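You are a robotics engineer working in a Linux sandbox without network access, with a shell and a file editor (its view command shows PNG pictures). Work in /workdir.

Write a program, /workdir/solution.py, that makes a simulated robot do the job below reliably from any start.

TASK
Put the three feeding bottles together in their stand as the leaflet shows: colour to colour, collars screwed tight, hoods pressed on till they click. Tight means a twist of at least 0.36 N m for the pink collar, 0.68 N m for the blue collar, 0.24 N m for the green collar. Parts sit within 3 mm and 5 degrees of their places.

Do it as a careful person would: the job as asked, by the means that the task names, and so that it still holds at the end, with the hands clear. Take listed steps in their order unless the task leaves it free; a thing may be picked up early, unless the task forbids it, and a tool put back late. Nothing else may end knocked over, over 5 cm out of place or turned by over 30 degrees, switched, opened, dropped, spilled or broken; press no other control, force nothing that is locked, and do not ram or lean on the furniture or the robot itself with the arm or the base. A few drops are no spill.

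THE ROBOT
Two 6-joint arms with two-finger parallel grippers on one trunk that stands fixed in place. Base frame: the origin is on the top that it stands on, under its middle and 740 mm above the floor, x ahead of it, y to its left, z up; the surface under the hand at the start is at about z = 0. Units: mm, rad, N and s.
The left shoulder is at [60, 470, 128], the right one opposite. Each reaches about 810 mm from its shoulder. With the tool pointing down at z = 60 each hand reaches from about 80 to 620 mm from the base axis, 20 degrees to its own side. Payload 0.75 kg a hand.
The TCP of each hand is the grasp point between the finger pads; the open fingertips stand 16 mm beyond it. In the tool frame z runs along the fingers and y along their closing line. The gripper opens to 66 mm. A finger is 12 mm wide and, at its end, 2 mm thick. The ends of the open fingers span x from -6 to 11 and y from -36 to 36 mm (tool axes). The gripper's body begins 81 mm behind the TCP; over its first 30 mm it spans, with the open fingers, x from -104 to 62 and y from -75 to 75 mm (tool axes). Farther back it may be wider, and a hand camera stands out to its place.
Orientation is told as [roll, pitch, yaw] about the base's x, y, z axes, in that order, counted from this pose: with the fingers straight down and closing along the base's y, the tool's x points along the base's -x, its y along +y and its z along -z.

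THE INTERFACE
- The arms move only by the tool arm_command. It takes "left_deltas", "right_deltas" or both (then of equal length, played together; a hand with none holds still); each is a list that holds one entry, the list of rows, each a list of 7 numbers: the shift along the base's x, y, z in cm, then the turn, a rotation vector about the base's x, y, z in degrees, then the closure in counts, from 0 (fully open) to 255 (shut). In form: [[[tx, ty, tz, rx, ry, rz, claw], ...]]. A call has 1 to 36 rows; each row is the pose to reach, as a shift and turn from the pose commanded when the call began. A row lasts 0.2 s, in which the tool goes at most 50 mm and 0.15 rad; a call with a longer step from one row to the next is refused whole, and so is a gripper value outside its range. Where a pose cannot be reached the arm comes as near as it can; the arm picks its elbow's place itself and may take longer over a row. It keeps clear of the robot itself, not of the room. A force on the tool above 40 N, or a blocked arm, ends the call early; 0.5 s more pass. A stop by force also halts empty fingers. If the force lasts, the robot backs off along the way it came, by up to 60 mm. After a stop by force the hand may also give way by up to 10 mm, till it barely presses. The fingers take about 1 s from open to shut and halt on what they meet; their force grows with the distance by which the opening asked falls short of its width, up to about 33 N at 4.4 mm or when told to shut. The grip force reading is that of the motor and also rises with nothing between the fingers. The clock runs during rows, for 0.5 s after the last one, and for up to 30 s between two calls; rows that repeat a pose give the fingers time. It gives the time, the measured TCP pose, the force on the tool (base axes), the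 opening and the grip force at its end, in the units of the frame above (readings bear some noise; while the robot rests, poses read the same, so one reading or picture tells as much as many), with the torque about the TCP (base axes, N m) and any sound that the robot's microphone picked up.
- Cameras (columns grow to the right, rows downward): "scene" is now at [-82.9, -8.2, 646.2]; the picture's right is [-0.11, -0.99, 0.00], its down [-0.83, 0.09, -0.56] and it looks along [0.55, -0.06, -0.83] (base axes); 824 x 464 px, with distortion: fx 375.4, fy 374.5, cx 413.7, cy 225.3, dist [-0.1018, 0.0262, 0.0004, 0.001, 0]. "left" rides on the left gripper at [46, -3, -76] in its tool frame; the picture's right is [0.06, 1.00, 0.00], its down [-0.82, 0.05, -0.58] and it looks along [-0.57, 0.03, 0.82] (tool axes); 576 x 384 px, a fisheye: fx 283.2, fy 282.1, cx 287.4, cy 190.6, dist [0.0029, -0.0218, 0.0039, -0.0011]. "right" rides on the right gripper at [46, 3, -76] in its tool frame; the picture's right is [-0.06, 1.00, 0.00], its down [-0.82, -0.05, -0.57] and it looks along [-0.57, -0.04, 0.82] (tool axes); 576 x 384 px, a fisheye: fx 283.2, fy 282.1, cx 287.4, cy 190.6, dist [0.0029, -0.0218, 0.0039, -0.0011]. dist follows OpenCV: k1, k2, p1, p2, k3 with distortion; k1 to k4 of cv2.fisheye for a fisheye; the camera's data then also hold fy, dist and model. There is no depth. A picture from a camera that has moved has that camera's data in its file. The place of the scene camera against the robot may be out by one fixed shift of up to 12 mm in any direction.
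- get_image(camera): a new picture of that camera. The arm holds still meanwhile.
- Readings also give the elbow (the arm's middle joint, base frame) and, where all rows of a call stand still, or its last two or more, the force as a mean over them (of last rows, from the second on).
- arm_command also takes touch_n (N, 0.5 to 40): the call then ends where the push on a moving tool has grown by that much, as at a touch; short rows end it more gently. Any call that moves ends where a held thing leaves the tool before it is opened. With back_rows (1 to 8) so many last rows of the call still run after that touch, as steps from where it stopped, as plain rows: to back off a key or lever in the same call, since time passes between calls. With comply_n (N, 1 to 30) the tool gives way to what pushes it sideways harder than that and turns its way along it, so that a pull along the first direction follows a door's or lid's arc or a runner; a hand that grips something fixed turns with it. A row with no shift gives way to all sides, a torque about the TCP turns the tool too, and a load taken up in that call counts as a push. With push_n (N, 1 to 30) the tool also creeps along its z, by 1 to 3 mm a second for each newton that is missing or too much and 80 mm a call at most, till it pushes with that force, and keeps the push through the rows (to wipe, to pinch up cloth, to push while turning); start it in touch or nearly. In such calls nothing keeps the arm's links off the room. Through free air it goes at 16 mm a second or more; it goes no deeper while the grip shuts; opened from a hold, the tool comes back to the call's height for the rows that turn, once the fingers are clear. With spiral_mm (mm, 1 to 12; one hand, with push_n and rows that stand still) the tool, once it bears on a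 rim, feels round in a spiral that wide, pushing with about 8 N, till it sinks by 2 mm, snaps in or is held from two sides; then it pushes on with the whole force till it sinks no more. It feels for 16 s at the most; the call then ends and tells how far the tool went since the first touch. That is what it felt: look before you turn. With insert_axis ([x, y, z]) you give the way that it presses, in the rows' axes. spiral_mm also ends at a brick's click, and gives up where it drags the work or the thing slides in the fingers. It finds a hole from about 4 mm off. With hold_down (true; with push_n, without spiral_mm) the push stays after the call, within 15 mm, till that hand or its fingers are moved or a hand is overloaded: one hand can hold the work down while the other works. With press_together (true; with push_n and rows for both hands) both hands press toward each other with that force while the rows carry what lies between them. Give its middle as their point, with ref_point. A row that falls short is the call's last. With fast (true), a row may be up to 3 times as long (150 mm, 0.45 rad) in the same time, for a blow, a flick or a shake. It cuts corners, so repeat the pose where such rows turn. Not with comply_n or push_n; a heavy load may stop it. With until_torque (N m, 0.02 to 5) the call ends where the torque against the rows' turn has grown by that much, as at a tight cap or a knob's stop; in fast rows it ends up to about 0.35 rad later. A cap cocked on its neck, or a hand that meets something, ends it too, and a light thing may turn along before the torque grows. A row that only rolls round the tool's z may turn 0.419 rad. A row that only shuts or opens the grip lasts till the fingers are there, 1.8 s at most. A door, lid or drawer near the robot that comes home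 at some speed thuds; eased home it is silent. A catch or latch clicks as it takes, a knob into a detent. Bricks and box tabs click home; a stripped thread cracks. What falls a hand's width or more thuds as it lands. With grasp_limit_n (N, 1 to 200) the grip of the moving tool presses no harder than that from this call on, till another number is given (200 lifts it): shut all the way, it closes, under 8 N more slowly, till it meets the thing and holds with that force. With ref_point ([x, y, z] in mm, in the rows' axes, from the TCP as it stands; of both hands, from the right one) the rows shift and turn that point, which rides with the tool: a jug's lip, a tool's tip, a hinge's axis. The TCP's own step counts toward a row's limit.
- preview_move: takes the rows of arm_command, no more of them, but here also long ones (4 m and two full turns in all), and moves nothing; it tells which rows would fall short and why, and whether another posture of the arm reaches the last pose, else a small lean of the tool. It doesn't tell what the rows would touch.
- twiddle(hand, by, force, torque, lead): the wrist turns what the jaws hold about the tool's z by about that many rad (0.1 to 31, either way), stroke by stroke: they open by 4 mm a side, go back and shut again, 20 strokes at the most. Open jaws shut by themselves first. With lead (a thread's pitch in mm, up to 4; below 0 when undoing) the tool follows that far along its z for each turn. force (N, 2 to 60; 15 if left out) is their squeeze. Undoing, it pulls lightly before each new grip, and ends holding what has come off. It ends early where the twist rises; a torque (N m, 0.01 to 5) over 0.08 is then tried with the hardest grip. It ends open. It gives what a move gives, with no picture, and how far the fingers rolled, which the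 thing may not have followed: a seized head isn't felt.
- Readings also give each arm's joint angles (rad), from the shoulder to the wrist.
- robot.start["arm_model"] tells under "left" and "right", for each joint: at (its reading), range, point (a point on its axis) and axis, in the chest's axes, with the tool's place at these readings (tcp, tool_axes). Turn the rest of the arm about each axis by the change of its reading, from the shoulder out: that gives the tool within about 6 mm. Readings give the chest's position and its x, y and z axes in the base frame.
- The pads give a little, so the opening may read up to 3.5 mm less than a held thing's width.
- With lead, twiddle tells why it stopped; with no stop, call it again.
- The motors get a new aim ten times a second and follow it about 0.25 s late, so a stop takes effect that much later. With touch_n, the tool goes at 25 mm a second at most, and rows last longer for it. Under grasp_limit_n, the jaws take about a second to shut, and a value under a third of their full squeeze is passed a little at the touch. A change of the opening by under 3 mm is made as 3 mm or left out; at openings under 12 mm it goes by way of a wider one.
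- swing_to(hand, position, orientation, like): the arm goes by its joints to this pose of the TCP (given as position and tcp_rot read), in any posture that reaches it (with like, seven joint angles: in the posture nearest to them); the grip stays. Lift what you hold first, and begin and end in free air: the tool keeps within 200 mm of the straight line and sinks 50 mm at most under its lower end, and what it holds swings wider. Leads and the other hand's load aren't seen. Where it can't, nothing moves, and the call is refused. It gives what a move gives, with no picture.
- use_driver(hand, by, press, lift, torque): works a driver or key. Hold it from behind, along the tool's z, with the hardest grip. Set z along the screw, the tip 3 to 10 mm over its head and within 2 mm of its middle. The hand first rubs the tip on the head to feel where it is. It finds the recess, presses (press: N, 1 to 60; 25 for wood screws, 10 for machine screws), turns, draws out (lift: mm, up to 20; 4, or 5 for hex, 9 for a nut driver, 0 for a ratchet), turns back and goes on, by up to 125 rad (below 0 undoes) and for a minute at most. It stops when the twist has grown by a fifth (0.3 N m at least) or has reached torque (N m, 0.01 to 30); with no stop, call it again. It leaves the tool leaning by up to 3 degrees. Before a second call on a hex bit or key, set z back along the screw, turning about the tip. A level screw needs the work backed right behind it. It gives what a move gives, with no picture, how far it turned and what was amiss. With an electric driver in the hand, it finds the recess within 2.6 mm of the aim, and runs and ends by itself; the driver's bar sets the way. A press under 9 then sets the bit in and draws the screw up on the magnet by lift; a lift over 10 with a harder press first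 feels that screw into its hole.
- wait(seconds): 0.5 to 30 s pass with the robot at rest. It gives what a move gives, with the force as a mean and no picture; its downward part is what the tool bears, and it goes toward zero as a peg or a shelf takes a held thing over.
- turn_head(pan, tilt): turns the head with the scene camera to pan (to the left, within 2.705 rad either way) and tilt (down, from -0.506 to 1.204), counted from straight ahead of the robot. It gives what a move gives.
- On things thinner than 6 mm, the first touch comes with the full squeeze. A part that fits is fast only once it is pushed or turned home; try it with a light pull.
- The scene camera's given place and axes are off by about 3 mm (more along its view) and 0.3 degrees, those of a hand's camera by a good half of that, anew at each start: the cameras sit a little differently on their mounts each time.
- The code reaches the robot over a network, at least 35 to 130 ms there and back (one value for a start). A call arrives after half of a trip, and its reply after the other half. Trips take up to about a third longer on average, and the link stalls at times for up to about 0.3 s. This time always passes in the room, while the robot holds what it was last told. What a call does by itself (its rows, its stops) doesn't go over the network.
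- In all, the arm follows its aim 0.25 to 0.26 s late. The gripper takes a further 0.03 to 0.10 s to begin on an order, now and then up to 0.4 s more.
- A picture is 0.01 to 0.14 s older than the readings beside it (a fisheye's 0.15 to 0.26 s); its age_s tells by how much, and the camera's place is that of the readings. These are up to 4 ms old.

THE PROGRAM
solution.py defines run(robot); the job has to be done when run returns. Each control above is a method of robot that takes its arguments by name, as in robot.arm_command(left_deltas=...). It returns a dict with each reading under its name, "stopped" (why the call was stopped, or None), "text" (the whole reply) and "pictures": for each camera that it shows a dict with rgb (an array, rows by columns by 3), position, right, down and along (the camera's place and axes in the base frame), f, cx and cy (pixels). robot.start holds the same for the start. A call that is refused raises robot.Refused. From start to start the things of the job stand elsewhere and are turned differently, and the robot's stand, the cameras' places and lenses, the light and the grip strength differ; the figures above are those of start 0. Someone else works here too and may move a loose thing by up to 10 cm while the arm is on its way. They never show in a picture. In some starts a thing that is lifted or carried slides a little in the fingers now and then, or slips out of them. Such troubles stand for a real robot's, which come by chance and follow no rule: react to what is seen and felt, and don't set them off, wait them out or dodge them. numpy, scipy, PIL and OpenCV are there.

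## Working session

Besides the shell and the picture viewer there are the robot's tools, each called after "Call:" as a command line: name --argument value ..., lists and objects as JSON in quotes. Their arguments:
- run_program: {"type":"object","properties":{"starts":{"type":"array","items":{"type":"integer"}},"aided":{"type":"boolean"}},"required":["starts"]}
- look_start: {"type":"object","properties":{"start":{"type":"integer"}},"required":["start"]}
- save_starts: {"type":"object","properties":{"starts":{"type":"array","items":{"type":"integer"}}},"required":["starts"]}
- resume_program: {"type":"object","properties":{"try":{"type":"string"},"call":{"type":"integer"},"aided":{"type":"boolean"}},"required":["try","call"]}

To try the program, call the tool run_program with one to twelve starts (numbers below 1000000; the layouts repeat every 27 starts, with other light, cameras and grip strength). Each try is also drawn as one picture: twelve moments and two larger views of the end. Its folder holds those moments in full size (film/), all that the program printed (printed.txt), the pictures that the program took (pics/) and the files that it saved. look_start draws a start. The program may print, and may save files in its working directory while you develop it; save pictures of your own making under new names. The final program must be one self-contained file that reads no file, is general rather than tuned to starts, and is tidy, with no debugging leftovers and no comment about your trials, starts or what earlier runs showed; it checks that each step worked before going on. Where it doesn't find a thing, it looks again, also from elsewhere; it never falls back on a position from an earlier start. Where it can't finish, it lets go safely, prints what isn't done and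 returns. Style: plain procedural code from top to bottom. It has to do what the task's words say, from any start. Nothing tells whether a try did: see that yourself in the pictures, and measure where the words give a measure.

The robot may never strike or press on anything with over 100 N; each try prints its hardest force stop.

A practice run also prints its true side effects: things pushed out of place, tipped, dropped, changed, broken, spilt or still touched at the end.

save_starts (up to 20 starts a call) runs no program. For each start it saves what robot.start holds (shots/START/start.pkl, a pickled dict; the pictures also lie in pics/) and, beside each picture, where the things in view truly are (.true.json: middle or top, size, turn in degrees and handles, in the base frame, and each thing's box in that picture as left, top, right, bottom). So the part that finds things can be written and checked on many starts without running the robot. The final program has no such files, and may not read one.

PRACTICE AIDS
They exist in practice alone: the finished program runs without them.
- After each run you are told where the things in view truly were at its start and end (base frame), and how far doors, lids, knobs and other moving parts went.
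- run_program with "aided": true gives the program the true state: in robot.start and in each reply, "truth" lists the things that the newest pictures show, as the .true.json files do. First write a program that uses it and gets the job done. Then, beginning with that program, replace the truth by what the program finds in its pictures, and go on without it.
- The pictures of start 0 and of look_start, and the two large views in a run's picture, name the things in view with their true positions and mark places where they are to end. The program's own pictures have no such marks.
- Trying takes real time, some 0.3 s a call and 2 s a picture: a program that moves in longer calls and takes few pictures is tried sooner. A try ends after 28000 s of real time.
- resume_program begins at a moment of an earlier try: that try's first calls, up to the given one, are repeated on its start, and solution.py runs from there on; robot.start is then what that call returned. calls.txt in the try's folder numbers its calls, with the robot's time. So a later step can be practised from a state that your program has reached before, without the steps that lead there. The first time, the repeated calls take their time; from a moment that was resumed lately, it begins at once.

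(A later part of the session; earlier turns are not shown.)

```bash
cd /workdir; cat src/p5_plan.py
```

```text
# ---------------------------------------------------------------- planning

PARTS = ("bottle", "teat", "collar", "hood")    # in the leaflet's order
GRIP_POINT = np.array([3.0, 0.0, 8.0])          # the middle of the pads, in tool axes
APPROACH = 70                                   # how far a hand comes and goes along its fingers
GRIP_HEIGHT = {"ring": 17, "bottle": 86, "teat": 20.5, "collar": 11, "hood": 15}
OPENING = {"ring": 22, "bottle": 66, "teat": 46, "collar": 66, "hood": 66}
LIFT = {"ring": 80, "bottle": 52, "teat": 45, "collar": 62, "hood": 55}
SEAT = {"bottle": 0, "teat": 119, "collar": 117.5, "hood": 128}     # above the ring's foot
THREAD_DEPTH, THREAD_TURN = 6, 760              # mm and degrees from laid on to tight

# Cylinders (radius, from, to) that cover a thing at rest; circles of balls (spread, height, radius) in the hand.
BULK = {"ring": [(32, 0, 22), (50, -10, 0)], "bottle": [(27, 0, 104), (20.5, 104, 125)],
        "teat": [(20.2, 0, 9), (14.6, 9, 27), (6, 27, 46)], "collar": [(27.5, 0, 23)],
        "hood": [(27, 0, 36), (21, 36, 48.5)]}
LOAD = {"ring": [(28, 6, 24)], "bottle": [(13, 13, 15), (0, 42, 29), (0, 76, 29), (0, 106, 24)],
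        "teat": [(10, 7, 11), (0, 32, 15)], "collar": [(14, 11.5, 14)], "hood": [(13, 13, 15), (0, 26, 26)]}
NO_LOAD = np.zeros((0, 4))
HELD = {hand: [] for hand in HANDS}     # what a hand carries: each thing, with its foot and axis in tool axes
CHANCE = np.random.default_rng(1)


def without(things, some):
    return [t for t in things if not any(t is s for s in some)]


def rings():
    """The stand's rings, from one end to the other."""
    found = sorted((t for t in THINGS if t["kind"] == "ring"), key=name_of)
    if len(found) == 3:
        middle = min(found, key=lambda t: sum(np.linalg.norm(t["foot"] - o["foot"]) for o in found))
        found = without(found, [middle])
        found.insert(1, middle)
    return found


def ring_of(colour):
    return next(ring for ring in rings() if ring["colour"] == colour)


def stack_of(colour, things=THINGS):
    """The parts that are seated over a ring, from the bottom up."""
    return sorted((t for t in things if t["ring"] == colour), key=lambda t: PARTS.index(t["kind"]))


def carried():
    return [thing for hand in HANDS for thing, _, _ in HELD[hand]]


def loose_parts():
    return without([t for t in THINGS if t["kind"] != "ring" and not t["ring"]], carried())


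def seat_of(kind, ring):
    """A part as it sits in its place over a ring."""
    return {"kind": kind, "colour": "latex" if kind == "teat" else ring["colour"],
            "foot": ring["foot"] + SEAT[kind] * UP, "axis": UP, "ring": ring["colour"]}


def filled(stand, last="collar"):
    """The stand with all parts in it up to a kind."""
    return stand + [seat_of(kind, ring) for ring in stand for kind in PARTS[:PARTS.index(last) + 1]]


def obstacles(things):
    rows = [[*(t["foot"] + t["axis"] * (low + high) / 2), *t["axis"], radius, (high - low) / 2]
            for t in things for radius, low, high in BULK[t["kind"]]]
    return np.array(rows + ROOM["cloth"]).reshape(-1, 8)


def load_balls(hand):
    rows = [[*(foot + frame_of(axis) @ [spread * np.cos(a), spread * np.sin(a), height]), radius]
            for thing, foot, axis in HELD[hand] for spread, height, radius in LOAD[thing["kind"]]
            for a in np.arange(6 if spread else 1) * np.pi / 3]
    return np.array(rows).reshape(-1, 4)


def clearance(centres, radii, things, floor_weight):
    """The least gap between each set of balls and the things and the room."""
    gaps = cylinder_distances(centres, obstacles(things))
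    for box in ("leaflet", "easel"):
        gaps = np.minimum(gaps, box_distances(centres, ROOM[box]) - 4)
    floor = np.minimum(centres[..., 2], box_distances(centres, ROOM["mat"]))
    return np.minimum(gaps - radii, floor_weight * (floor - radii)).min(-1)


def rate_grips(hand, tcp, axes, opening, lift, things, touched, least=2):
    """How well a hand can come to each of some poses and lift from there; 0 where it can't."""
    back = APPROACH * axes[..., 2]
    stations = [tcp, tcp - back / 2, tcp - back] + [tcp + share * lift * UP for share in (0.5, 1) if lift]
    joints = inverse(ARM[hand], np.array(stations), axes)
    room, gap = joint_room(joints).min(0) + 0.01 * (2 - least), np.full(len(tcp), 22.0)
    for station in joints:
        left = (room > 0) & (gap > least)
        if left.any():
            centres, radii = arm_balls(hand, station[left], opening)
            gap[left] = np.min([gap[left], clearance(centres, radii, without(things, touched), 3), np.min(
                cylinder_distances(centres[:, ON_FINGERS:], obstacles(touched)) - radii[ON_FINGERS:], 1)], 0)
    return (room > 0) * (gap > least) * (12 * np.log1p(np.maximum(gap, 0) / 4) + 25 * np.clip(room, 0, 0.3))


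def rate_at(hand, place, tcp, axes, things, least=2):
    """Rates grips on a part at this place, where the fingers may come near it and the parts under it."""
    touched = [place] + (stack_of(place["ring"], things) if place["ring"] else [])
    return rate_grips(hand, tcp, axes, OPENING[place["kind"]], LIFT[place["kind"]], things, touched, least)


TILTS, HEADINGS = np.arange(-22.5, 151, 7.5), np.arange(0, 360, 7.5)
GRIPS = tool_axes(*combinations(TILTS, HEADINGS)[::-1])     # relative to an upright part


def grip_tcp(thing, axes):
    return thing["foot"] + thing["axis"] * GRIP_HEIGHT[thing["kind"]] - axes @ GRIP_POINT


def grip_table(hand, place, things):
    """The rating of each grip on a part, by tilt and heading against its axis."""
    axes = frame_of(place["axis"]) @ GRIPS
    return rate_at(hand, place, grip_tcp(place, axes), axes, things).reshape(len(TILTS), -1)


def best_link(thing, goal, things):
    """Merit, hand and tool axes of the best grip that takes a part from where it is to a goal."""
    best = 0, None, None
    for hand in HANDS:
        here = grip_table(hand, thing, things)
        if here.any():
            a, b = here.max(1), grip_table(hand, goal, without(things, [thing])).max(1)
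            merit = a * b / (a + b + 1e-9) * (1 - np.abs(TILTS - 20) / 250)
            i = merit.argmax()
            if merit[i] > best[0]:
                best = merit[i], hand, frame_of(thing["axis"]) @ GRIPS[i * len(HEADINGS) + here[i].argmax()]
    return best


def placing_pose(hand, goal):
    """The best TCP and tool axes that bring the carried part to a goal; None if there are none."""
    thing, foot, axis = HELD[hand][0]
    axes = frame_of(goal["axis"]) @ about(2, np.radians(HEADINGS)) @ frame_of(axis).T
    merit = rate_at(hand, goal, goal["foot"] - axes @ foot, axes, without(THINGS, [thing]))
    best = axes[merit.argmax()]
    return (goal["foot"] - best @ foot, best) if merit.any() else None


def off_stand(points, stand):
    """Level distance from the line between the outer rings."""
    a, b = stand[0]["foot"][:2], stand[2]["foot"][:2]
    along = np.clip((points[..., :2] - a) @ (b - a) / np.sum((b - a) ** 2), 0, 1)
    return np.linalg.norm(points[..., :2] - a - along[..., None] * (b - a), axis=-1)


def free_places(thing, stand, axes, hands):
    """Places on the mat where these hands can let a part wait with one of some axes; the best first."""
    spots = np.column_stack(combinations(np.arange(330, 641, 15.0), np.arange(-450, 451, 15.0), [MAT_TOP + 20]))
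    others = obstacles(without(THINGS, [thing]))
    others[:, 6] += 0.15 * others[:, 7]
    room = cylinder_distances(spots, others)
    reach = np.min([np.linalg.norm(spots - ARM[hand]["shoulder"], axis=1) for hand in hands], 0)
    merit = (np.minimum(room, 85) + 0.5 * np.minimum(off_stand(spots, stand), 210)
             - 0.03 * np.linalg.norm(spots - thing["foot"], axis=1) - 0.08 * np.abs(spots[:, 0] - 470))
    merit *= (on_mat(spots) > 34) & (off_stand(spots, stand) > 105) & (room > 42) & (reach < 740)
    merit *= (np.linalg.norm((spots - middle_of(thing))[:, :2], axis=1) > 30) & (off_stand(spots, rings()) > 105)
    places = []
    while merit.max() > 0 and len(places) < 24:
        spot = spots[merit.argmax()]
        merit *= np.linalg.norm(spots - spot, axis=1) > 44
        for axis in axes:
            foot = spot - axis * HEIGHT[thing["kind"]] / 2
            foot[2] = MAT_TOP - lowest_point(thing["kind"], axis)
            places.append({"kind": thing["kind"], "colour": thing["colour"], "foot": foot, "axis": axis, "ring": None})
    return places


def is_vacant(place):
    return cylinder_distances(hull_points(place), obstacles(without(THINGS, carried()))).min() > 4


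def reaches_seat(place, part, stand):
    """Whether a part can be taken from a place straight to a seat in this stand when its turn comes."""
    kind = part["kind"]
    later = filled(stand, kind) + [t for t in without(loose_parts(), [part]) if PARTS.index(t["kind"]) >= PARTS.index(kind)]
    return any(best_link(place, seat_of(kind, ring), later)[0] > 4
               for ring in stand if part["colour"] in (ring["colour"], "latex"))


def waiting_place(part, stand, lying=False):
    """A place to which a part can be moved now, upright or on its side, and from which it gets to its seat."""
    hands = [hand for hand in HANDS if grip_table(hand, part, THINGS).any()]
    axes = postures(part["kind"], True)[2::3] if lying else [UP]
    for place in free_places(part, stand, axes, hands) if hands else ():
        if best_link(part, place, THINGS)[0] > 3 and reaches_seat(place, part, stand):
            return place
    return None


def bearing(hand, point):
    x, y, _ = point - ARM[hand]["shoulder"]
    return np.degrees(np.arctan2(y, x))


def screw_plan(ring, things):
    """How one hand holds a bottle while the other turns its collar: the turner's tilt, first heading and stroke."""
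    touched = stack_of(ring["colour"], things)
    best, plan = 0, None
    for turner in HANDS:
        holder = OTHER[turner]
        tilts, headings = combinations([4, 11, 18, 25, 32], bearing(turner, ring["foot"]) + np.arange(-110, 111, 5))
        axes = tool_axes(headings, tilts)
        tcp = ring["foot"] + (SEAT["collar"] + 8) * UP - axes @ GRIP_POINT
        usable = rate_grips(turner, tcp, axes, 66, 0, things, touched) > 10
        if not usable.any():
            continue
        turning = arm_balls(turner, inverse(ARM[turner], tcp[usable], axes[usable]), 66)
        leans, ways, heights = combinations([58, 67, 76, 85], bearing(holder, ring["foot"]) + np.arange(-60, 61, 6), [46, 58, 70, 82])
        hold_axes = tool_axes(ways, leans)
        hold_tcp = ring["foot"] + heights[:, None] * UP - hold_axes @ GRIP_POINT
        merit = rate_grips(holder, hold_tcp, hold_axes, 66, 0, things, touched)
        for i in np.argsort(-merit * (1 + 0.3 * np.sin(np.arange(len(merit)) ** 2)))[:min(20, np.sum(merit > 0))]:
            free = usable.copy()
            free[usable] = ball_gaps(*turning, *arm_balls(holder, inverse(ARM[holder], hold_tcp[i], hold_axes[i]), 54)) > 10
            runs = free.reshape(5, -1).astype(int)
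            for k in range(1, runs.shape[1]):
                runs[:, k] *= runs[:, k - 1] + 1
            strokes = 5 * (runs.ravel() - 1)
            worth = (strokes >= 20) * (np.minimum(strokes, 110) + 0.01 * strokes - 0.6 * tilts + 2.5 * merit[i])
            j = worth.argmax()
            if worth[j] > best:
                stroke = min(strokes[j], 110)
                best, plan = worth[j], {"turner": turner, "tilt": tilts[j], "stroke": stroke,
                                        "first": headings[j] - (strokes[j] - stroke) / 2,
                                        "hold_axes": hold_axes[i], "hold_height": heights[i], "hold_merit": merit[i]}
    return plan


def fit_for_work(stand, demand):
    """Whether both hands have room to work on all three bottles in a stand that stands so."""
    for ring in sorted(stand, key=lambda r: -r["foot"][0]):
        plan = screw_plan(ring, filled(stand))
        if not plan or plan["stroke"] < 55 * demand or plan["hold_merit"] < 15 * demand:
            return False
        tables = [grip_table(hand, seat_of("collar", ring), filled(stand)) for hand in HANDS]
        if min(np.sum(table.max(1) > 10) for table in tables) < 3 * demand:
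            return False
    return True


def in_the_way(part, stand):
    """Whether a part lies where the stand is to go, or couldn't be brought to its seat there."""
    return (stand[1] is not rings()[1] and off_stand(hull_points(part), stand).min() < 60) or not reaches_seat(part, part, stand)


def stand_places():
    """Places for the stand, lengthwise between the arms, each with a guess at the trouble it brings."""
    parts = np.array([[t["foot"] + t["axis"] * HEIGHT[t["kind"]] * share for share in (0.2, 0.8)] for t in loose_parts()])
    found = []
    for x, y, yaw in product((450, 462, 478, 500), (-110, -85, -60, -35, 35, 60, 85, 110), range(-30, 31, 10)):
        feet = np.array([x, y, PLATE_TOP]) + np.outer([-85, 0, 85], about(2, np.radians(yaw))[:, 0])
        if on_mat(feet).min() > 14 and box_distances(feet, ROOM["leaflet"]).min() > 58:
            stand = [dict(ring, foot=foot) for ring, foot in zip(rings(), feet)]
            crowding = np.sum(np.clip((120 - off_stand(parts.reshape(-1, 2, 3), stand).min(1)) / 35, 0, 1))
            found.append((crowding + (x - 450) / 50 + abs(abs(feet[2, 1]) - 48) / 30 + abs(yaw) / 50, stand))
    return sorted(found, key=lambda f: f[0])


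def best_stand_place():
    """The stand as it had best stand: fit for work, within reach, and with the fewest parts to move first."""
    least, best, weighed = 99, None, 0
    for guess, stand in stand_places():
        if weighed >= 8 and least < 3 or weighed >= 20 or least < 0.3 * guess:
            break
        if fit_for_work(stand, 1):
            weighed += 1
            for goal in (stand, [dict(ring, foot=other["foot"]) for ring, other in zip(stand, stand[::-1])]):
                trouble = 0.3 * guess + (0 if stand_link(goal)[0] > 5 else 7)
                for part in loose_parts():
                    if trouble < least and in_the_way(part, goal):
                        trouble += 1 if trouble + 1 >= least or waiting_place(part, goal) else 4
                if trouble < least:
                    least, best = trouble, goal
    return best


def stand_link(goal):
    """Merit, hand and the two poses for carrying the stand to a goal by the wall of its middle ring."""
    stand = rings()
    headings, tilts, sides = combinations(np.arange(0, 360, 10), [-15, 0, 10, 20, 30], [-30, 30])
    axes = tool_axes(headings, tilts)
    tcp = grip_tcp(stand[1], axes) + sides[:, None] * axes[..., 1]
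    yaws = [np.arctan2(*(s[2]["foot"] - s[0]["foot"])[1::-1]) for s in (stand, goal)]
    rotation = about(2, yaws[1] - yaws[0])
    end = goal[1]["foot"] + (tcp - stand[1]["foot"]) @ rotation.T, rotation @ axes
    staying = [t for t in loose_parts() if off_stand(hull_points(t), goal).min() >= 60]
    best = 0, None, None, None
    for hand in HANDS:
        a = rate_grips(hand, tcp, axes, OPENING["ring"], LIFT["ring"], staying + stand, [stand[1]])
        b = rate_grips(hand, *end, OPENING["ring"], LIFT["ring"], staying + goal, [goal[1]])
        merit = a * b / (a + b + 1e-9) * (1 - np.abs(tilts - 10) / 100)
        i = merit.argmax()
        if merit[i] > best[0]:
            best = merit[i], hand, (tcp[i], axes[i]), (end[0][i], end[1][i])
    return best


def travel_gaps(hand, joints):
    """The room around an arm on its way, with what it carries."""
    balls = arm_balls(hand, joints, opening_now(hand) if HELD[hand] else 66, load_balls(hand))
    other = arm_balls(OTHER[hand], joints_now(OTHER[hand]), 66)
    return np.minimum(clearance(*balls, without(THINGS, carried()), 0.6), ball_gaps(*balls, *other) - 8)


def route(hand, goal):
    """Corners of a free way from the arm's joints to others; None if none is found."""
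    arm, ends = ARM[hand], np.array([joints_now(hand), goal])
    tcp, axes = forward(arm, ends)[:2]
    inward = unit((arm["shoulder"] - tcp) * [1, 1, 0])
    nodes = [inverse(arm, tcp + rise * UP + pull * inward - back * axes[..., 2], axes)
             for rise, pull, back in product((0, 40, 100, 180), (0, 60, 150), (0, 60))][1:]
    nodes.append(ends[0] + CHANCE.random((40, 6)) * (ends[1] - ends[0]) + CHANCE.normal([0, -0.35, 0, 0, 0, 0], 0.2, (40, 6)))
    nodes = np.vstack([ends, np.clip(np.vstack(nodes), JOINT_LOW, JOINT_HIGH)])
    gaps = travel_gaps(hand, nodes)
    places, turned = forward(arm, nodes)[:2]
    swings = np.arccos(np.clip((np.einsum("aij,bij->ab", turned, turned) - 1) / 2, -1, 1))
    cost = (np.hypot(np.linalg.norm(places - places[:, None], axis=2) / 42, swings / 0.13)
            + np.abs(nodes - nodes[:, None]).max(2) + 1 + np.maximum(30 - gaps, 0) / 10)
    cost[:, gaps < min(gaps[:2].min(), 14)] = np.inf
    free = set()
    for _ in range(400):
        before = dijkstra(cost, indices=0, return_predecessors=True)[1]
        if before[1] < 0:
            break
        way = [1]
        while way[0] != 0:
            way.insert(0, before[way[0]])
        for a, b in zip(way, way[1:]):
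            if (a, b) not in free:
                joints = np.linspace(nodes[a], nodes[b], int(4 * cost[a, b]))
                away = np.linalg.norm(forward(arm, joints)[0][:, None] - tcp, axis=2)
                if np.any(travel_gaps(hand, joints) < np.minimum((gaps[:2] - 2 + 0.12 * away).min(1), 16)):
                    cost[a, b] = np.inf
                    break
                free.add((a, b))
        else:
            return nodes[way]
    return None
```

```bash
cd /workdir; cat src/p6_skills.py
```

```text
# ---------------------------------------------------------------- keeping track

SURVEY = [(290, 470, 235, 0, -5), (400, 430, 225, 45, 0), (480, 340, 215, -5, 10), (400, 330, 200, 20, 28),
          (320, 290, 235, -35, -5), (520, 290, 215, -110, 8), (470, 215, 235, -140, -6), (420, 190, 215, -55, 0),
          (370, 220, 200, -80, 30)]     # x, y, z, heading and tilt for the left hand; mirrored for the right
PARKED = (310, 440, 235, -65, 3)
WIDTH = {"ring": 4.5, "bottle": 52, "teat": 23, "collar": 54.3, "hood": 53}     # as read when gripped


class Setback(Exception):
    """A step didn't work; the job goes on from what is seen then."""


def mirrored(hand, pose):
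    x, y, z, heading, tilt = pose
    side = 1 if hand == "left" else -1
    return np.array([x, side * y, z], float), tool_axes(side * heading, tilt)


def survey(robot):
    """Looks at the table from many sides, to find all things and the errors of arms and cameras."""
    READING.update(robot.start)
    for hand in HANDS:
        (tcp, axes), (place, view_axes) = read_pose(hand), told_pose(robot.start["pictures"][hand])
        MOUNT[hand] = (place - tcp) @ axes, axes.T @ view_axes
    wake(robot)
    READING.update(robot.turn_head(pan=0.0, tilt=0.9))
    views = []
    for step, poses in enumerate(zip((0, 4, 8, 7, 6, 5, 3, 2, 1), range(9))):
        goals = {hand: inverse(ARM[hand], *mirrored(hand, SURVEY[i])) for hand, i in zip(HANDS, poses)}
        drive(robot, {hand: with_lead(hand, paced(hand, [joints_now(hand), goals[hand]])) for hand in HANDS}, rest=2)
        views += [take_view(robot, camera) for camera in ("scene",) * (step < 2) + HANDS]
    calibrate(views)


def forget(*things):
    THINGS[:] = without(THINGS, things)


def hold(hand, things):
    """Notes how things sit in a hand."""
    tcp, axes = pose_now(hand)
    HELD[hand] = [(t, (t["foot"] - tcp) @ axes, t["axis"] @ axes) for t in things]


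def track_held(hand):
    tcp, axes = pose_now(hand)
    for thing, foot, axis in HELD[hand]:
        thing.update(foot=tcp + axes @ foot, axis=axes @ axis)
        if thing["kind"] == "teat":
            thing["squash"] = LEVEL - np.clip(1 - opening_now(hand) / 29, 0, 0.3) * np.outer(axes[:, 1], axes[:, 1])


def best_fit(things, views, spread, axes, guesses):
    """Fits a body from the first guess (a shift and a turn) on, till one fits well; gives the support."""
    start, best = [dict(t) for t in things], (-1, None)
    pivot = np.mean([t["foot"] + t["axis"] * GRIP_HEIGHT[t["kind"]] for t in things], 0)
    for shift, swing in guesses:
        for thing, was in zip(things, start):
            thing.update(was)
        move_things(things, np.array(shift, float), turn(np.radians(swing)), pivot)
        adjust([(things, spread, axes)], views, (5, 3, 2))
        score = support(things, views)[0]
        if score > best[0] + 0.08:
            best = score, [dict(t) for t in things]
        if score > 0.62:
            break
    for thing, fitted in zip(things, best[1] if best[0] > 0.3 else start):
        thing.update(fitted)
    return best[0]


STAY = [((0, 0, 0), (0, 0, 0))]


def follow_stand(views, scene):
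    """Fits the stand, with what is in it, to new pictures, and seeks it if it has been moved."""
    group = without([t for t in THINGS if t["kind"] == "ring" or t["ring"]], carried())
    if len(group) < 3 or support(group, views)[1] < 0.5:
        return
    spread = [2, 2, 0.2, 0.05, 0.05, 1]
    if best_fit(group, views, spread, LEVEL, STAY) > 0.45:
        return
    guesses, pivot = [], np.mean([t["foot"] for t in group], 0)
    for yaw in range(-40, 41, 5):
        moved = [dict(t) for t in group]
        move_things(moved, np.zeros(3), about(2, np.radians(yaw)), pivot)
        before, THINGS[:] = list(THINGS), without(THINGS, group) + moved
        merit = slide_to_colours(scene, moved, 120)
        THINGS[:] = before
        guesses.append((merit, (np.mean([t["foot"] for t in moved], 0) - pivot, (0, 0, yaw))))
    guesses = STAY + [guess for _, guess in sorted(guesses, key=lambda g: -g[0])[:3]]
    if best_fit(group, views, [6, 6, 0.2, 0.05, 0.05, 4], LEVEL, guesses) < 0.3:
        if len(group) == 3:
            forget(*group)
        raise Setback("the stand isn't where it was")


def look(robot, hand):
    """Takes pictures with a hand, the head and the other hand, and follows up whatever has been moved."""
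    track_held(hand)
    views = [take_view(robot, camera) for camera in (hand, "scene", OTHER[hand])]
    follow_stand(views, views[1])
    for part in loose_parts():
        score, seen = support([part], views[1:2])
        if seen > 0.25 and score > 0.55:
            part["shown"] = True
        elif seen > 0.3 and score < 0.22 and part.get("shown") and support([part], views)[0] < 0.4:
            forget(part)
            search(views, fallen=True)
    return views


# ---------------------------------------------------------------- handling things

SQUEEZE = {"ring": 200, "bottle": 200, "teat": 12, "collar": 200, "hood": 15}
CATCH = {"bottle": 22, "teat": 6, "collar": 10.5, "hood": 6}    # how far over its seat a part can hang up


def unless_stopped(reason):
    if reason:
        raise Setback(reason)


def travel(robot, hand, tcp, axes):
    """Moves a hand to a pose by a free way."""
    goal = inverse(ARM[hand], tcp, axes)
    other = arm_balls(OTHER[hand], joints_now(OTHER[hand]), 60)
    corners = route(hand, goal) if ball_gaps(*arm_balls(hand, goal, 66), *other) > 3 else None
    if corners is None:
        raise Setback(f"no free way for the {hand} arm")
    TRIM[hand], CLAW[hand] = np.zeros(6), CLAW[hand] if HELD[hand] else 0
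    unless_stopped(drive(robot, {hand: with_lead(hand, paced(hand, corners))}, rest=2))


def park(robot, hand):
    tcp, axes = mirrored(hand, PARKED)
    if np.linalg.norm(pose_now(hand)[0] - tcp) > 20:
        travel(robot, hand, tcp, axes)


def come_near(robot, hand, tcp, axes):
    """Brings a hand to where its approach to a pose begins, and looks from there."""
    travel(robot, hand, tcp - APPROACH * axes[:, 2], axes)
    return look(robot, hand)


def reach_in(robot, hand, tcp, axes, opening):
    CLAW[hand] = claw_for(opening)
    unless_stopped(glide(robot, hand, tcp, axes))
    settle(robot, hand, GRIP_POINT, tcp + axes @ GRIP_POINT, within=1.6, tries=2)


def close_on(robot, hand, kind, squeeze):
    set_grip(robot, hand, 255, squeeze)
    if abs(opening_now(hand) - WIDTH[kind]) > (4 if kind == "teat" else 3):
        set_grip(robot, hand, 255, squeeze)
    if abs(opening_now(hand) - WIDTH[kind]) > (6 if kind == "teat" else 3.5):
        raise Setback(f"the {hand} hand didn't get hold of the {kind}")


def let_go(robot, hand, opening=66):
    """Opens a hand and draws it back along its fingers."""
    track_held(hand)
    for thing, _, _ in HELD[hand]:
        thing.pop("squash", None)
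    HELD[hand] = []
    set_grip(robot, hand, claw_for(opening))
    tcp, axes = pose_now(hand)
    glide(robot, hand, tcp - APPROACH * axes[:, 2] + 2 * UP, axes, rest=1)


def check_hold(hand, view):
    """Measures how the carried part sits in the fingers; it may have slid or slipped out."""
    part, axes = HELD[hand][0][0], pose_now(hand)[1]
    if opening_now(hand) < 0.4 * WIDTH[part["kind"]]:
        raise Setback(f"the {name_of(part)} has slipped out")
    guesses = STAY + [(-drop * UP, swing * axes[:, 1]) for drop, swing in
                      ((6, 0), (0, 12), (0, -12), (12, 0), (6, 14), (6, -14), (0, 26), (0, -26), (20, 0))]
    if best_fit([part], [view], [2.5, 0.7, 2.5, 0.7, 2.5, 0.7], axes, guesses) < 0.3:
        raise Setback(f"can't see how the {name_of(part)} sits in the hand")
    hold(hand, [part])


def refit(part, views):
    """Measures a loose part from close by."""
    if any(part is t for t in THINGS):
        was = dict(part)
        spread = np.minimum(rest_body(part)[1], [4, 4, 1.5, 3, 3, 3])
        score = best_fit([part], views, spread, LEVEL, STAY)
        if min(score, support([part], views[:1])[0]) > 0.42 and not was.get("unsure"):
            return
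        forget(part)
        search(views, fallen=True)
        for found in loose_parts():
            if np.linalg.norm(middle_of(found) - views[0]["place"]) < 230:
                found["unsure"] = False
    raise Setback(f"the {name_of(part)} isn't as expected")


def pick_up(robot, hand, part, axes):
    """Takes a loose part with these tool axes and lifts it."""
    kind, axis = part["kind"], part["axis"]
    planned = grip_tcp(part, axes)
    refit(part, come_near(robot, hand, planned, axes))
    axes = turn(np.cross(axis, part["axis"])) @ axes
    tcp = grip_tcp(part, axes)
    if np.linalg.norm(tcp - planned) > 8 or not rate_at(hand, part, tcp[None], axes[None], THINGS, -1).any():
        raise Setback(f"the {name_of(part)} needs another grip")
    reach_in(robot, hand, tcp, axes, OPENING[kind])
    part["from"] = {key: part[key] for key in ("kind", "colour", "foot", "axis", "ring")}
    close_on(robot, hand, kind, SQUEEZE[kind])
    tcp, axes = pose_now(hand)
    part["foot"] = part["foot"] + axes[:, 1] * ((tcp - grip_tcp(part, axes)) @ axes[:, 1])
    hold(hand, [part])
    unless_stopped(glide(robot, hand, tcp + LIFT[kind] * UP, axes, rest=1))
    track_held(hand)
    check_hold(hand, take_view(robot, hand))


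def lower(robot, hand, goal, height, push):
    """Lowers the carried part, as it hangs, to a height over its goal; gives the height that it comes to."""
    part, foot, _ = HELD[hand][0]
    axes = pose_now(hand)[1]
    unless_stopped(glide(robot, hand, goal["foot"] + height * UP - axes @ foot, axes, step=8, push=push))
    track_held(hand)
    return part["foot"][2] - goal["foot"][2]


def wiggle(robot, hand, goal, radius):
    """Circles with a part that hangs on a rim, pressing lightly; gives the height that it comes to."""
    part, foot, _ = HELD[hand][0]
    axes = pose_now(hand)[1]
    angles = np.arange(1, 12) * np.pi / 4
    circle = np.column_stack([np.cos(angles), np.sin(angles), 0 * angles]) * np.r_[0.6, [1] * 8, 0.6, 0][:, None]
    centre = np.append(goal["foot"][:2], max(part["foot"][2] - 3, goal["foot"][2]))
    path = inverse(ARM[hand], centre + radius * circle - axes @ foot, axes)
    unless_stopped(drive(robot, {hand: with_lead(hand, path, -3 * UP)}))
    track_held(hand)
    return part["foot"][2] - goal["foot"][2]


def insert(robot, hand, goal, aside):
    """One try at sliding the carried part into its seat, beginning a little aside; whether it went in."""
    part, foot, axis = HELD[hand][0]
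    catch, axes = CATCH[part["kind"]], pose_now(hand)[1]
    axes = frame_of(axes @ axis).T @ axes
    aim = dict(goal, foot=goal["foot"] + aside)
    entry = aim["foot"] + (catch + 5) * UP
    unless_stopped(glide(robot, hand, entry - axes @ foot, axes, step=12))
    settle(robot, hand, foot, entry, within=1.0, tries=2)
    height = lower(robot, hand, aim, max(catch - 7, -1), 2)
    for radius in (2, 3.5):
        if height > catch - 3.2:
            height = wiggle(robot, hand, goal, radius)
    if 2.5 < height <= catch - 3.2:
        height = lower(robot, hand, goal, -1, 4)
    return height < 3.2


def check_seated(part, goal, views):
    """Makes sure from pictures that a part which has been let go sits straight in its seat."""
    part.update(goal)
    tipped = [(0.6 * CATCH[part["kind"]] * UP, (12 * np.cos(a), 12 * np.sin(a), 0)) for a in np.arange(6) * np.pi / 3]
    score = best_fit([part], views, [2, 2, 2, 3, 3, 0.1], LEVEL, STAY + [(CATCH[part["kind"]] * UP, (0, 0, 0))] + tipped)
    off = part["foot"] + part["axis"] * GRIP_HEIGHT[part["kind"]] - goal["foot"] - GRIP_HEIGHT[part["kind"]] * UP
    if score > 0.35 and lean_of(part["axis"]) < 6 and abs(off[2]) < 3.5 and np.linalg.norm(off) < 6:
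        part.update(goal)
        return
    part.update(ring=None, shown=False)
    if score <= 0.35:
        forget(part)
    raise Setback(f"the {name_of(part)} doesn't sit right")


def hover_over(robot, hand, goal):
    """Carries the part to above its goal, also if the stand is moved meanwhile; gives the goal as it then is."""
    for _ in range(4):
        pose = placing_pose(hand, goal)
        if pose is None:
            break
        travel(robot, hand, pose[0] + LIFT[goal["kind"]] * UP, pose[1])
        check_hold(hand, look(robot, hand)[0])
        part = HELD[hand][0][0]
        if goal["ring"]:
            goal = seat_of(goal["kind"], ring_of(goal["ring"]))
        if np.linalg.norm((part["foot"] - goal["foot"])[:2]) < 10 and part["axis"] @ goal["axis"] > 0.99:
            return goal
    raise Setback(f"can't bring the {goal['kind']} to its place")


def put_down(robot, hand, goal):
    """Sets the carried part down at a place on the table or into its seat."""
    part = HELD[hand][0][0]
    goal = hover_over(robot, hand, goal)
    if not goal["ring"]:
        lower(robot, hand, goal, 0, 2)
        let_go(robot, hand, OPENING[part["kind"]])
        part.update(goal, shown=False)
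        return refit(part, look(robot, hand))
    for aside in ((0, 0, 0), (0, 0, 0), (2.5, 0, 0), (-1.3, 2.2, 0), (-1.3, -2.2, 0), None):
        if aside is None:
            raise Setback(f"the {name_of(part)} doesn't go into its seat")
        if insert(robot, hand, goal, np.array(aside)):
            break
        tcp, axes = pose_now(hand)
        unless_stopped(glide(robot, hand, tcp + 25 * UP, axes, rest=1))
        check_hold(hand, look(robot, hand)[0])
        goal = seat_of(goal["kind"], ring_of(goal["ring"]))
    let_go(robot, hand, OPENING[part["kind"]])
    part.update(goal)
    views = look(robot, hand)
    check_seated(part, seat_of(goal["kind"], ring_of(goal["ring"])), views)


def transfer(robot, part, goal):
    merit, hand, axes = best_link(part, goal, THINGS)
    park(robot, OTHER[hand])
    pick_up(robot, hand, part, axes)
    put_down(robot, hand, goal)


def carry_stand(robot, goal):
    """Takes the empty stand by the wall of its middle ring and sets it down elsewhere."""
    merit, hand, start, end = stand_link(goal)
    if not merit:
        raise Setback("no grip on the stand")
    stand = rings()
    before = stand[1]["foot"]
    park(robot, OTHER[hand])
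    come_near(robot, hand, *start)
    shift = stand[1]["foot"] - before
    if np.linalg.norm(shift) > 6:
        raise Setback("the stand has been moved")
    reach_in(robot, hand, start[0] + shift, start[1], OPENING["ring"])
    close_on(robot, hand, "ring", SQUEEZE["ring"])
    hold(hand, stand)
    unless_stopped(glide(robot, hand, start[0] + LIFT["ring"] * UP, start[1]))
    travel(robot, hand, end[0] + LIFT["ring"] * UP, end[1])
    look(robot, hand)
    if any(off_stand(hull_points(part), goal).min() < 52 for part in loose_parts()):
        travel(robot, hand, start[0] + LIFT["ring"] * UP, start[1])
        end = start
    unless_stopped(glide(robot, hand, *end, step=12, push=1))
    let_go(robot, hand, OPENING["ring"])
    for ring in stand:
        ring.update(foot=np.append(ring["foot"][:2], PLATE_TOP), axis=UP)
    views = look(robot, hand)
    adjust([rest_body(ring) for ring in stand], views, (3, 2))


# ---------------------------------------------------------------- screwing and pressing

TIGHT = {"pink": 0.36, "blue": 0.68, "green": 0.24}     # N m
SCREW_PUSH = 20     # N; without it the thread jams before the collar is down


def heading_now(hand, near):
    across = pose_now(hand)[1][:, 1]
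    return near + (np.degrees(np.arctan2(-across[0], across[1])) - near + 180) % 360 - 180


def twist_on(hand, ring):
    """The torque about a bottle's axis with which a hand is pushed anticlockwise."""
    lever = (pose_now(hand)[0] - ring["foot"]) / 1000
    return READING[hand + "_ft_torque"][2] + np.cross(lever, READING[hand + "_force"])[2]


def around_collar(plan, collar, headings, pushes):
    """Commands that take the turning hand through some headings about a collar, pressing down on it."""
    axes = tool_axes(np.array(headings, float), plan["tilt"])
    joints = inverse(ARM[plan["turner"]], grip_tcp(collar, axes), axes)
    return {plan["turner"]: with_lead(plan["turner"], joints, -np.outer(pushes + np.zeros(len(joints)), UP))}


def screw_stroke(robot, plan, collar):
    """Turns the gripped collar clockwise through one stroke, or till it is tight; gives the heading reached."""
    hand, need = plan["turner"], TIGHT[collar["colour"]]
    heading, last = plan["first"], plan["first"] - plan["stroke"]
    unless_stopped(drive(robot, around_collar(plan, collar, [heading] * 2, np.array([0.5, 1]) * SCREW_PUSH), rest=0))
    while heading > last - 8 * bool(collar["wary"]) + 0.1:
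        if collar["wary"]:
            heading -= 2.5
            unless_stopped(drive(robot, around_collar(plan, collar, [heading], SCREW_PUSH)))
        else:
            headings = np.linspace(heading, last, int((heading - last) / 4.5) + 2)[1:]
            heading = last
            if drive(robot, around_collar(plan, collar, headings, SCREW_PUSH), rest=0, until_torque=0.2):
                heading, collar["wary"] = heading_now(hand, last), 6
                continue
        own = twist_on(hand, collar)
        twist = (own - twist_on(OTHER[hand], collar)) / 2
        collar["twist"] = max(twist, collar.get("twist", 0))
        if twist >= need + 0.15 and own >= need + 0.18:
            collar["tight"] = True
            break
        collar["wary"] = 4 if twist > 0.25 else max(collar["wary"] - 1, 0)
    return heading


def screw_collar(robot, ring, plan):
    """Holds a bottle with one hand and screws its collar tight with the other."""
    turner, holder = plan["turner"], OTHER[plan["turner"]]
    collar, before = stack_of(ring["colour"])[2], ring["foot"]
    hold_offset = plan["hold_height"] * UP - plan["hold_axes"] @ GRIP_POINT
    axes = tool_axes(plan["first"], plan["tilt"])
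    park(robot, turner)
    come_near(robot, holder, ring["foot"] + hold_offset, plan["hold_axes"])
    if np.linalg.norm(ring["foot"] - before) > 6:
        raise Setback("the stand has been moved")
    reach_in(robot, holder, ring["foot"] + hold_offset, plan["hold_axes"], 66)
    close_on(robot, holder, "bottle", 200)
    come_near(robot, turner, grip_tcp(collar, axes), axes)
    reach_in(robot, turner, grip_tcp(collar, axes), axes, 66)
    collar.setdefault("turned", 0)
    collar["wary"] = 0
    while not collar.get("tight"):
        if collar["turned"] > 2.5 * THREAD_TURN:
            collar["turned"] = 0
            raise Setback(f"the {name_of(collar)} doesn't get tight")
        close_on(robot, turner, "collar", 200)
        heading = screw_stroke(robot, plan, collar)
        collar["turned"] += plan["first"] - heading_now(turner, heading)
        sunk = THREAD_DEPTH * min(collar["turned"] / THREAD_TURN, 1)
        collar["foot"] = np.append(collar["foot"][:2], ring["foot"][2] + SEAT["collar"] - sunk)
        heading -= 2 * bool(collar["wary"])
        back = np.linspace(heading, plan["first"], int((plan["first"] - heading) / 7) + 2)[1:]
        headings = [heading] * 5 + ([] if collar.get("tight") else list(back))
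        pushes, claws = np.zeros(len(headings)), np.zeros(len(headings))
        pushes[0], claws[:2] = SCREW_PUSH / 2, 255
        unless_stopped(drive(robot, around_collar(plan, collar, headings, pushes), rest=0, claws=claws))
    let_go(robot, turner)
    let_go(robot, holder)
    park(robot, turner)
    look(robot, holder)


def heard_click():
    return any(word in sound for sound in SOUNDS for word in ("snap", "click"))


def press_hood(robot, hood):
    """Grips a hood that has been laid on and presses it down, harder and harder, till it clicks."""
    tilts, headings = combinations(TILTS, HEADINGS)
    choices = []
    for hand in HANDS:
        aslant = np.abs(np.sin(np.radians(headings - bearing(hand, hood["foot"]))))
        merit = grip_table(hand, hood, THINGS).ravel() * np.exp(-np.abs(tilts) * (1 + 2 * aslant) / 70)
        choices.append((merit.max(), hand, GRIPS[merit.argmax()]))
    merit, hand, axes = max(choices, key=lambda c: c[0])
    if not merit:
        raise Setback(f"no grip on the {name_of(hood)}")
    before = hood["foot"]
    park(robot, OTHER[hand])
    come_near(robot, hand, grip_tcp(hood, axes), axes)
    if np.linalg.norm(hood["foot"] - before) > 6:
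        raise Setback("the stand has been moved")
    reach_in(robot, hand, grip_tcp(hood, axes), axes, 66)
    close_on(robot, hand, "hood", 24 + 5 * hood.get("presses", 0))
    hood["presses"] = hood.get("presses", 0) + 1
    SOUNDS.clear()
    joints = joints_now(hand)[None]
    for push in (10, 17, 23, 28, 33, 38, 44):
        if drive(robot, {hand: with_lead(hand, joints, -push * UP)}) or heard_click():
            break
    hood["clicked"] = heard_click()
    drive(robot, {hand: with_lead(hand, joints.repeat(2, 0), np.outer([-8, 0], UP))}, rest=0)
    let_go(robot, hand)
    look(robot, hand)
    if not hood["clicked"]:
        raise Setback(f"the {name_of(hood)} hasn't clicked")
```

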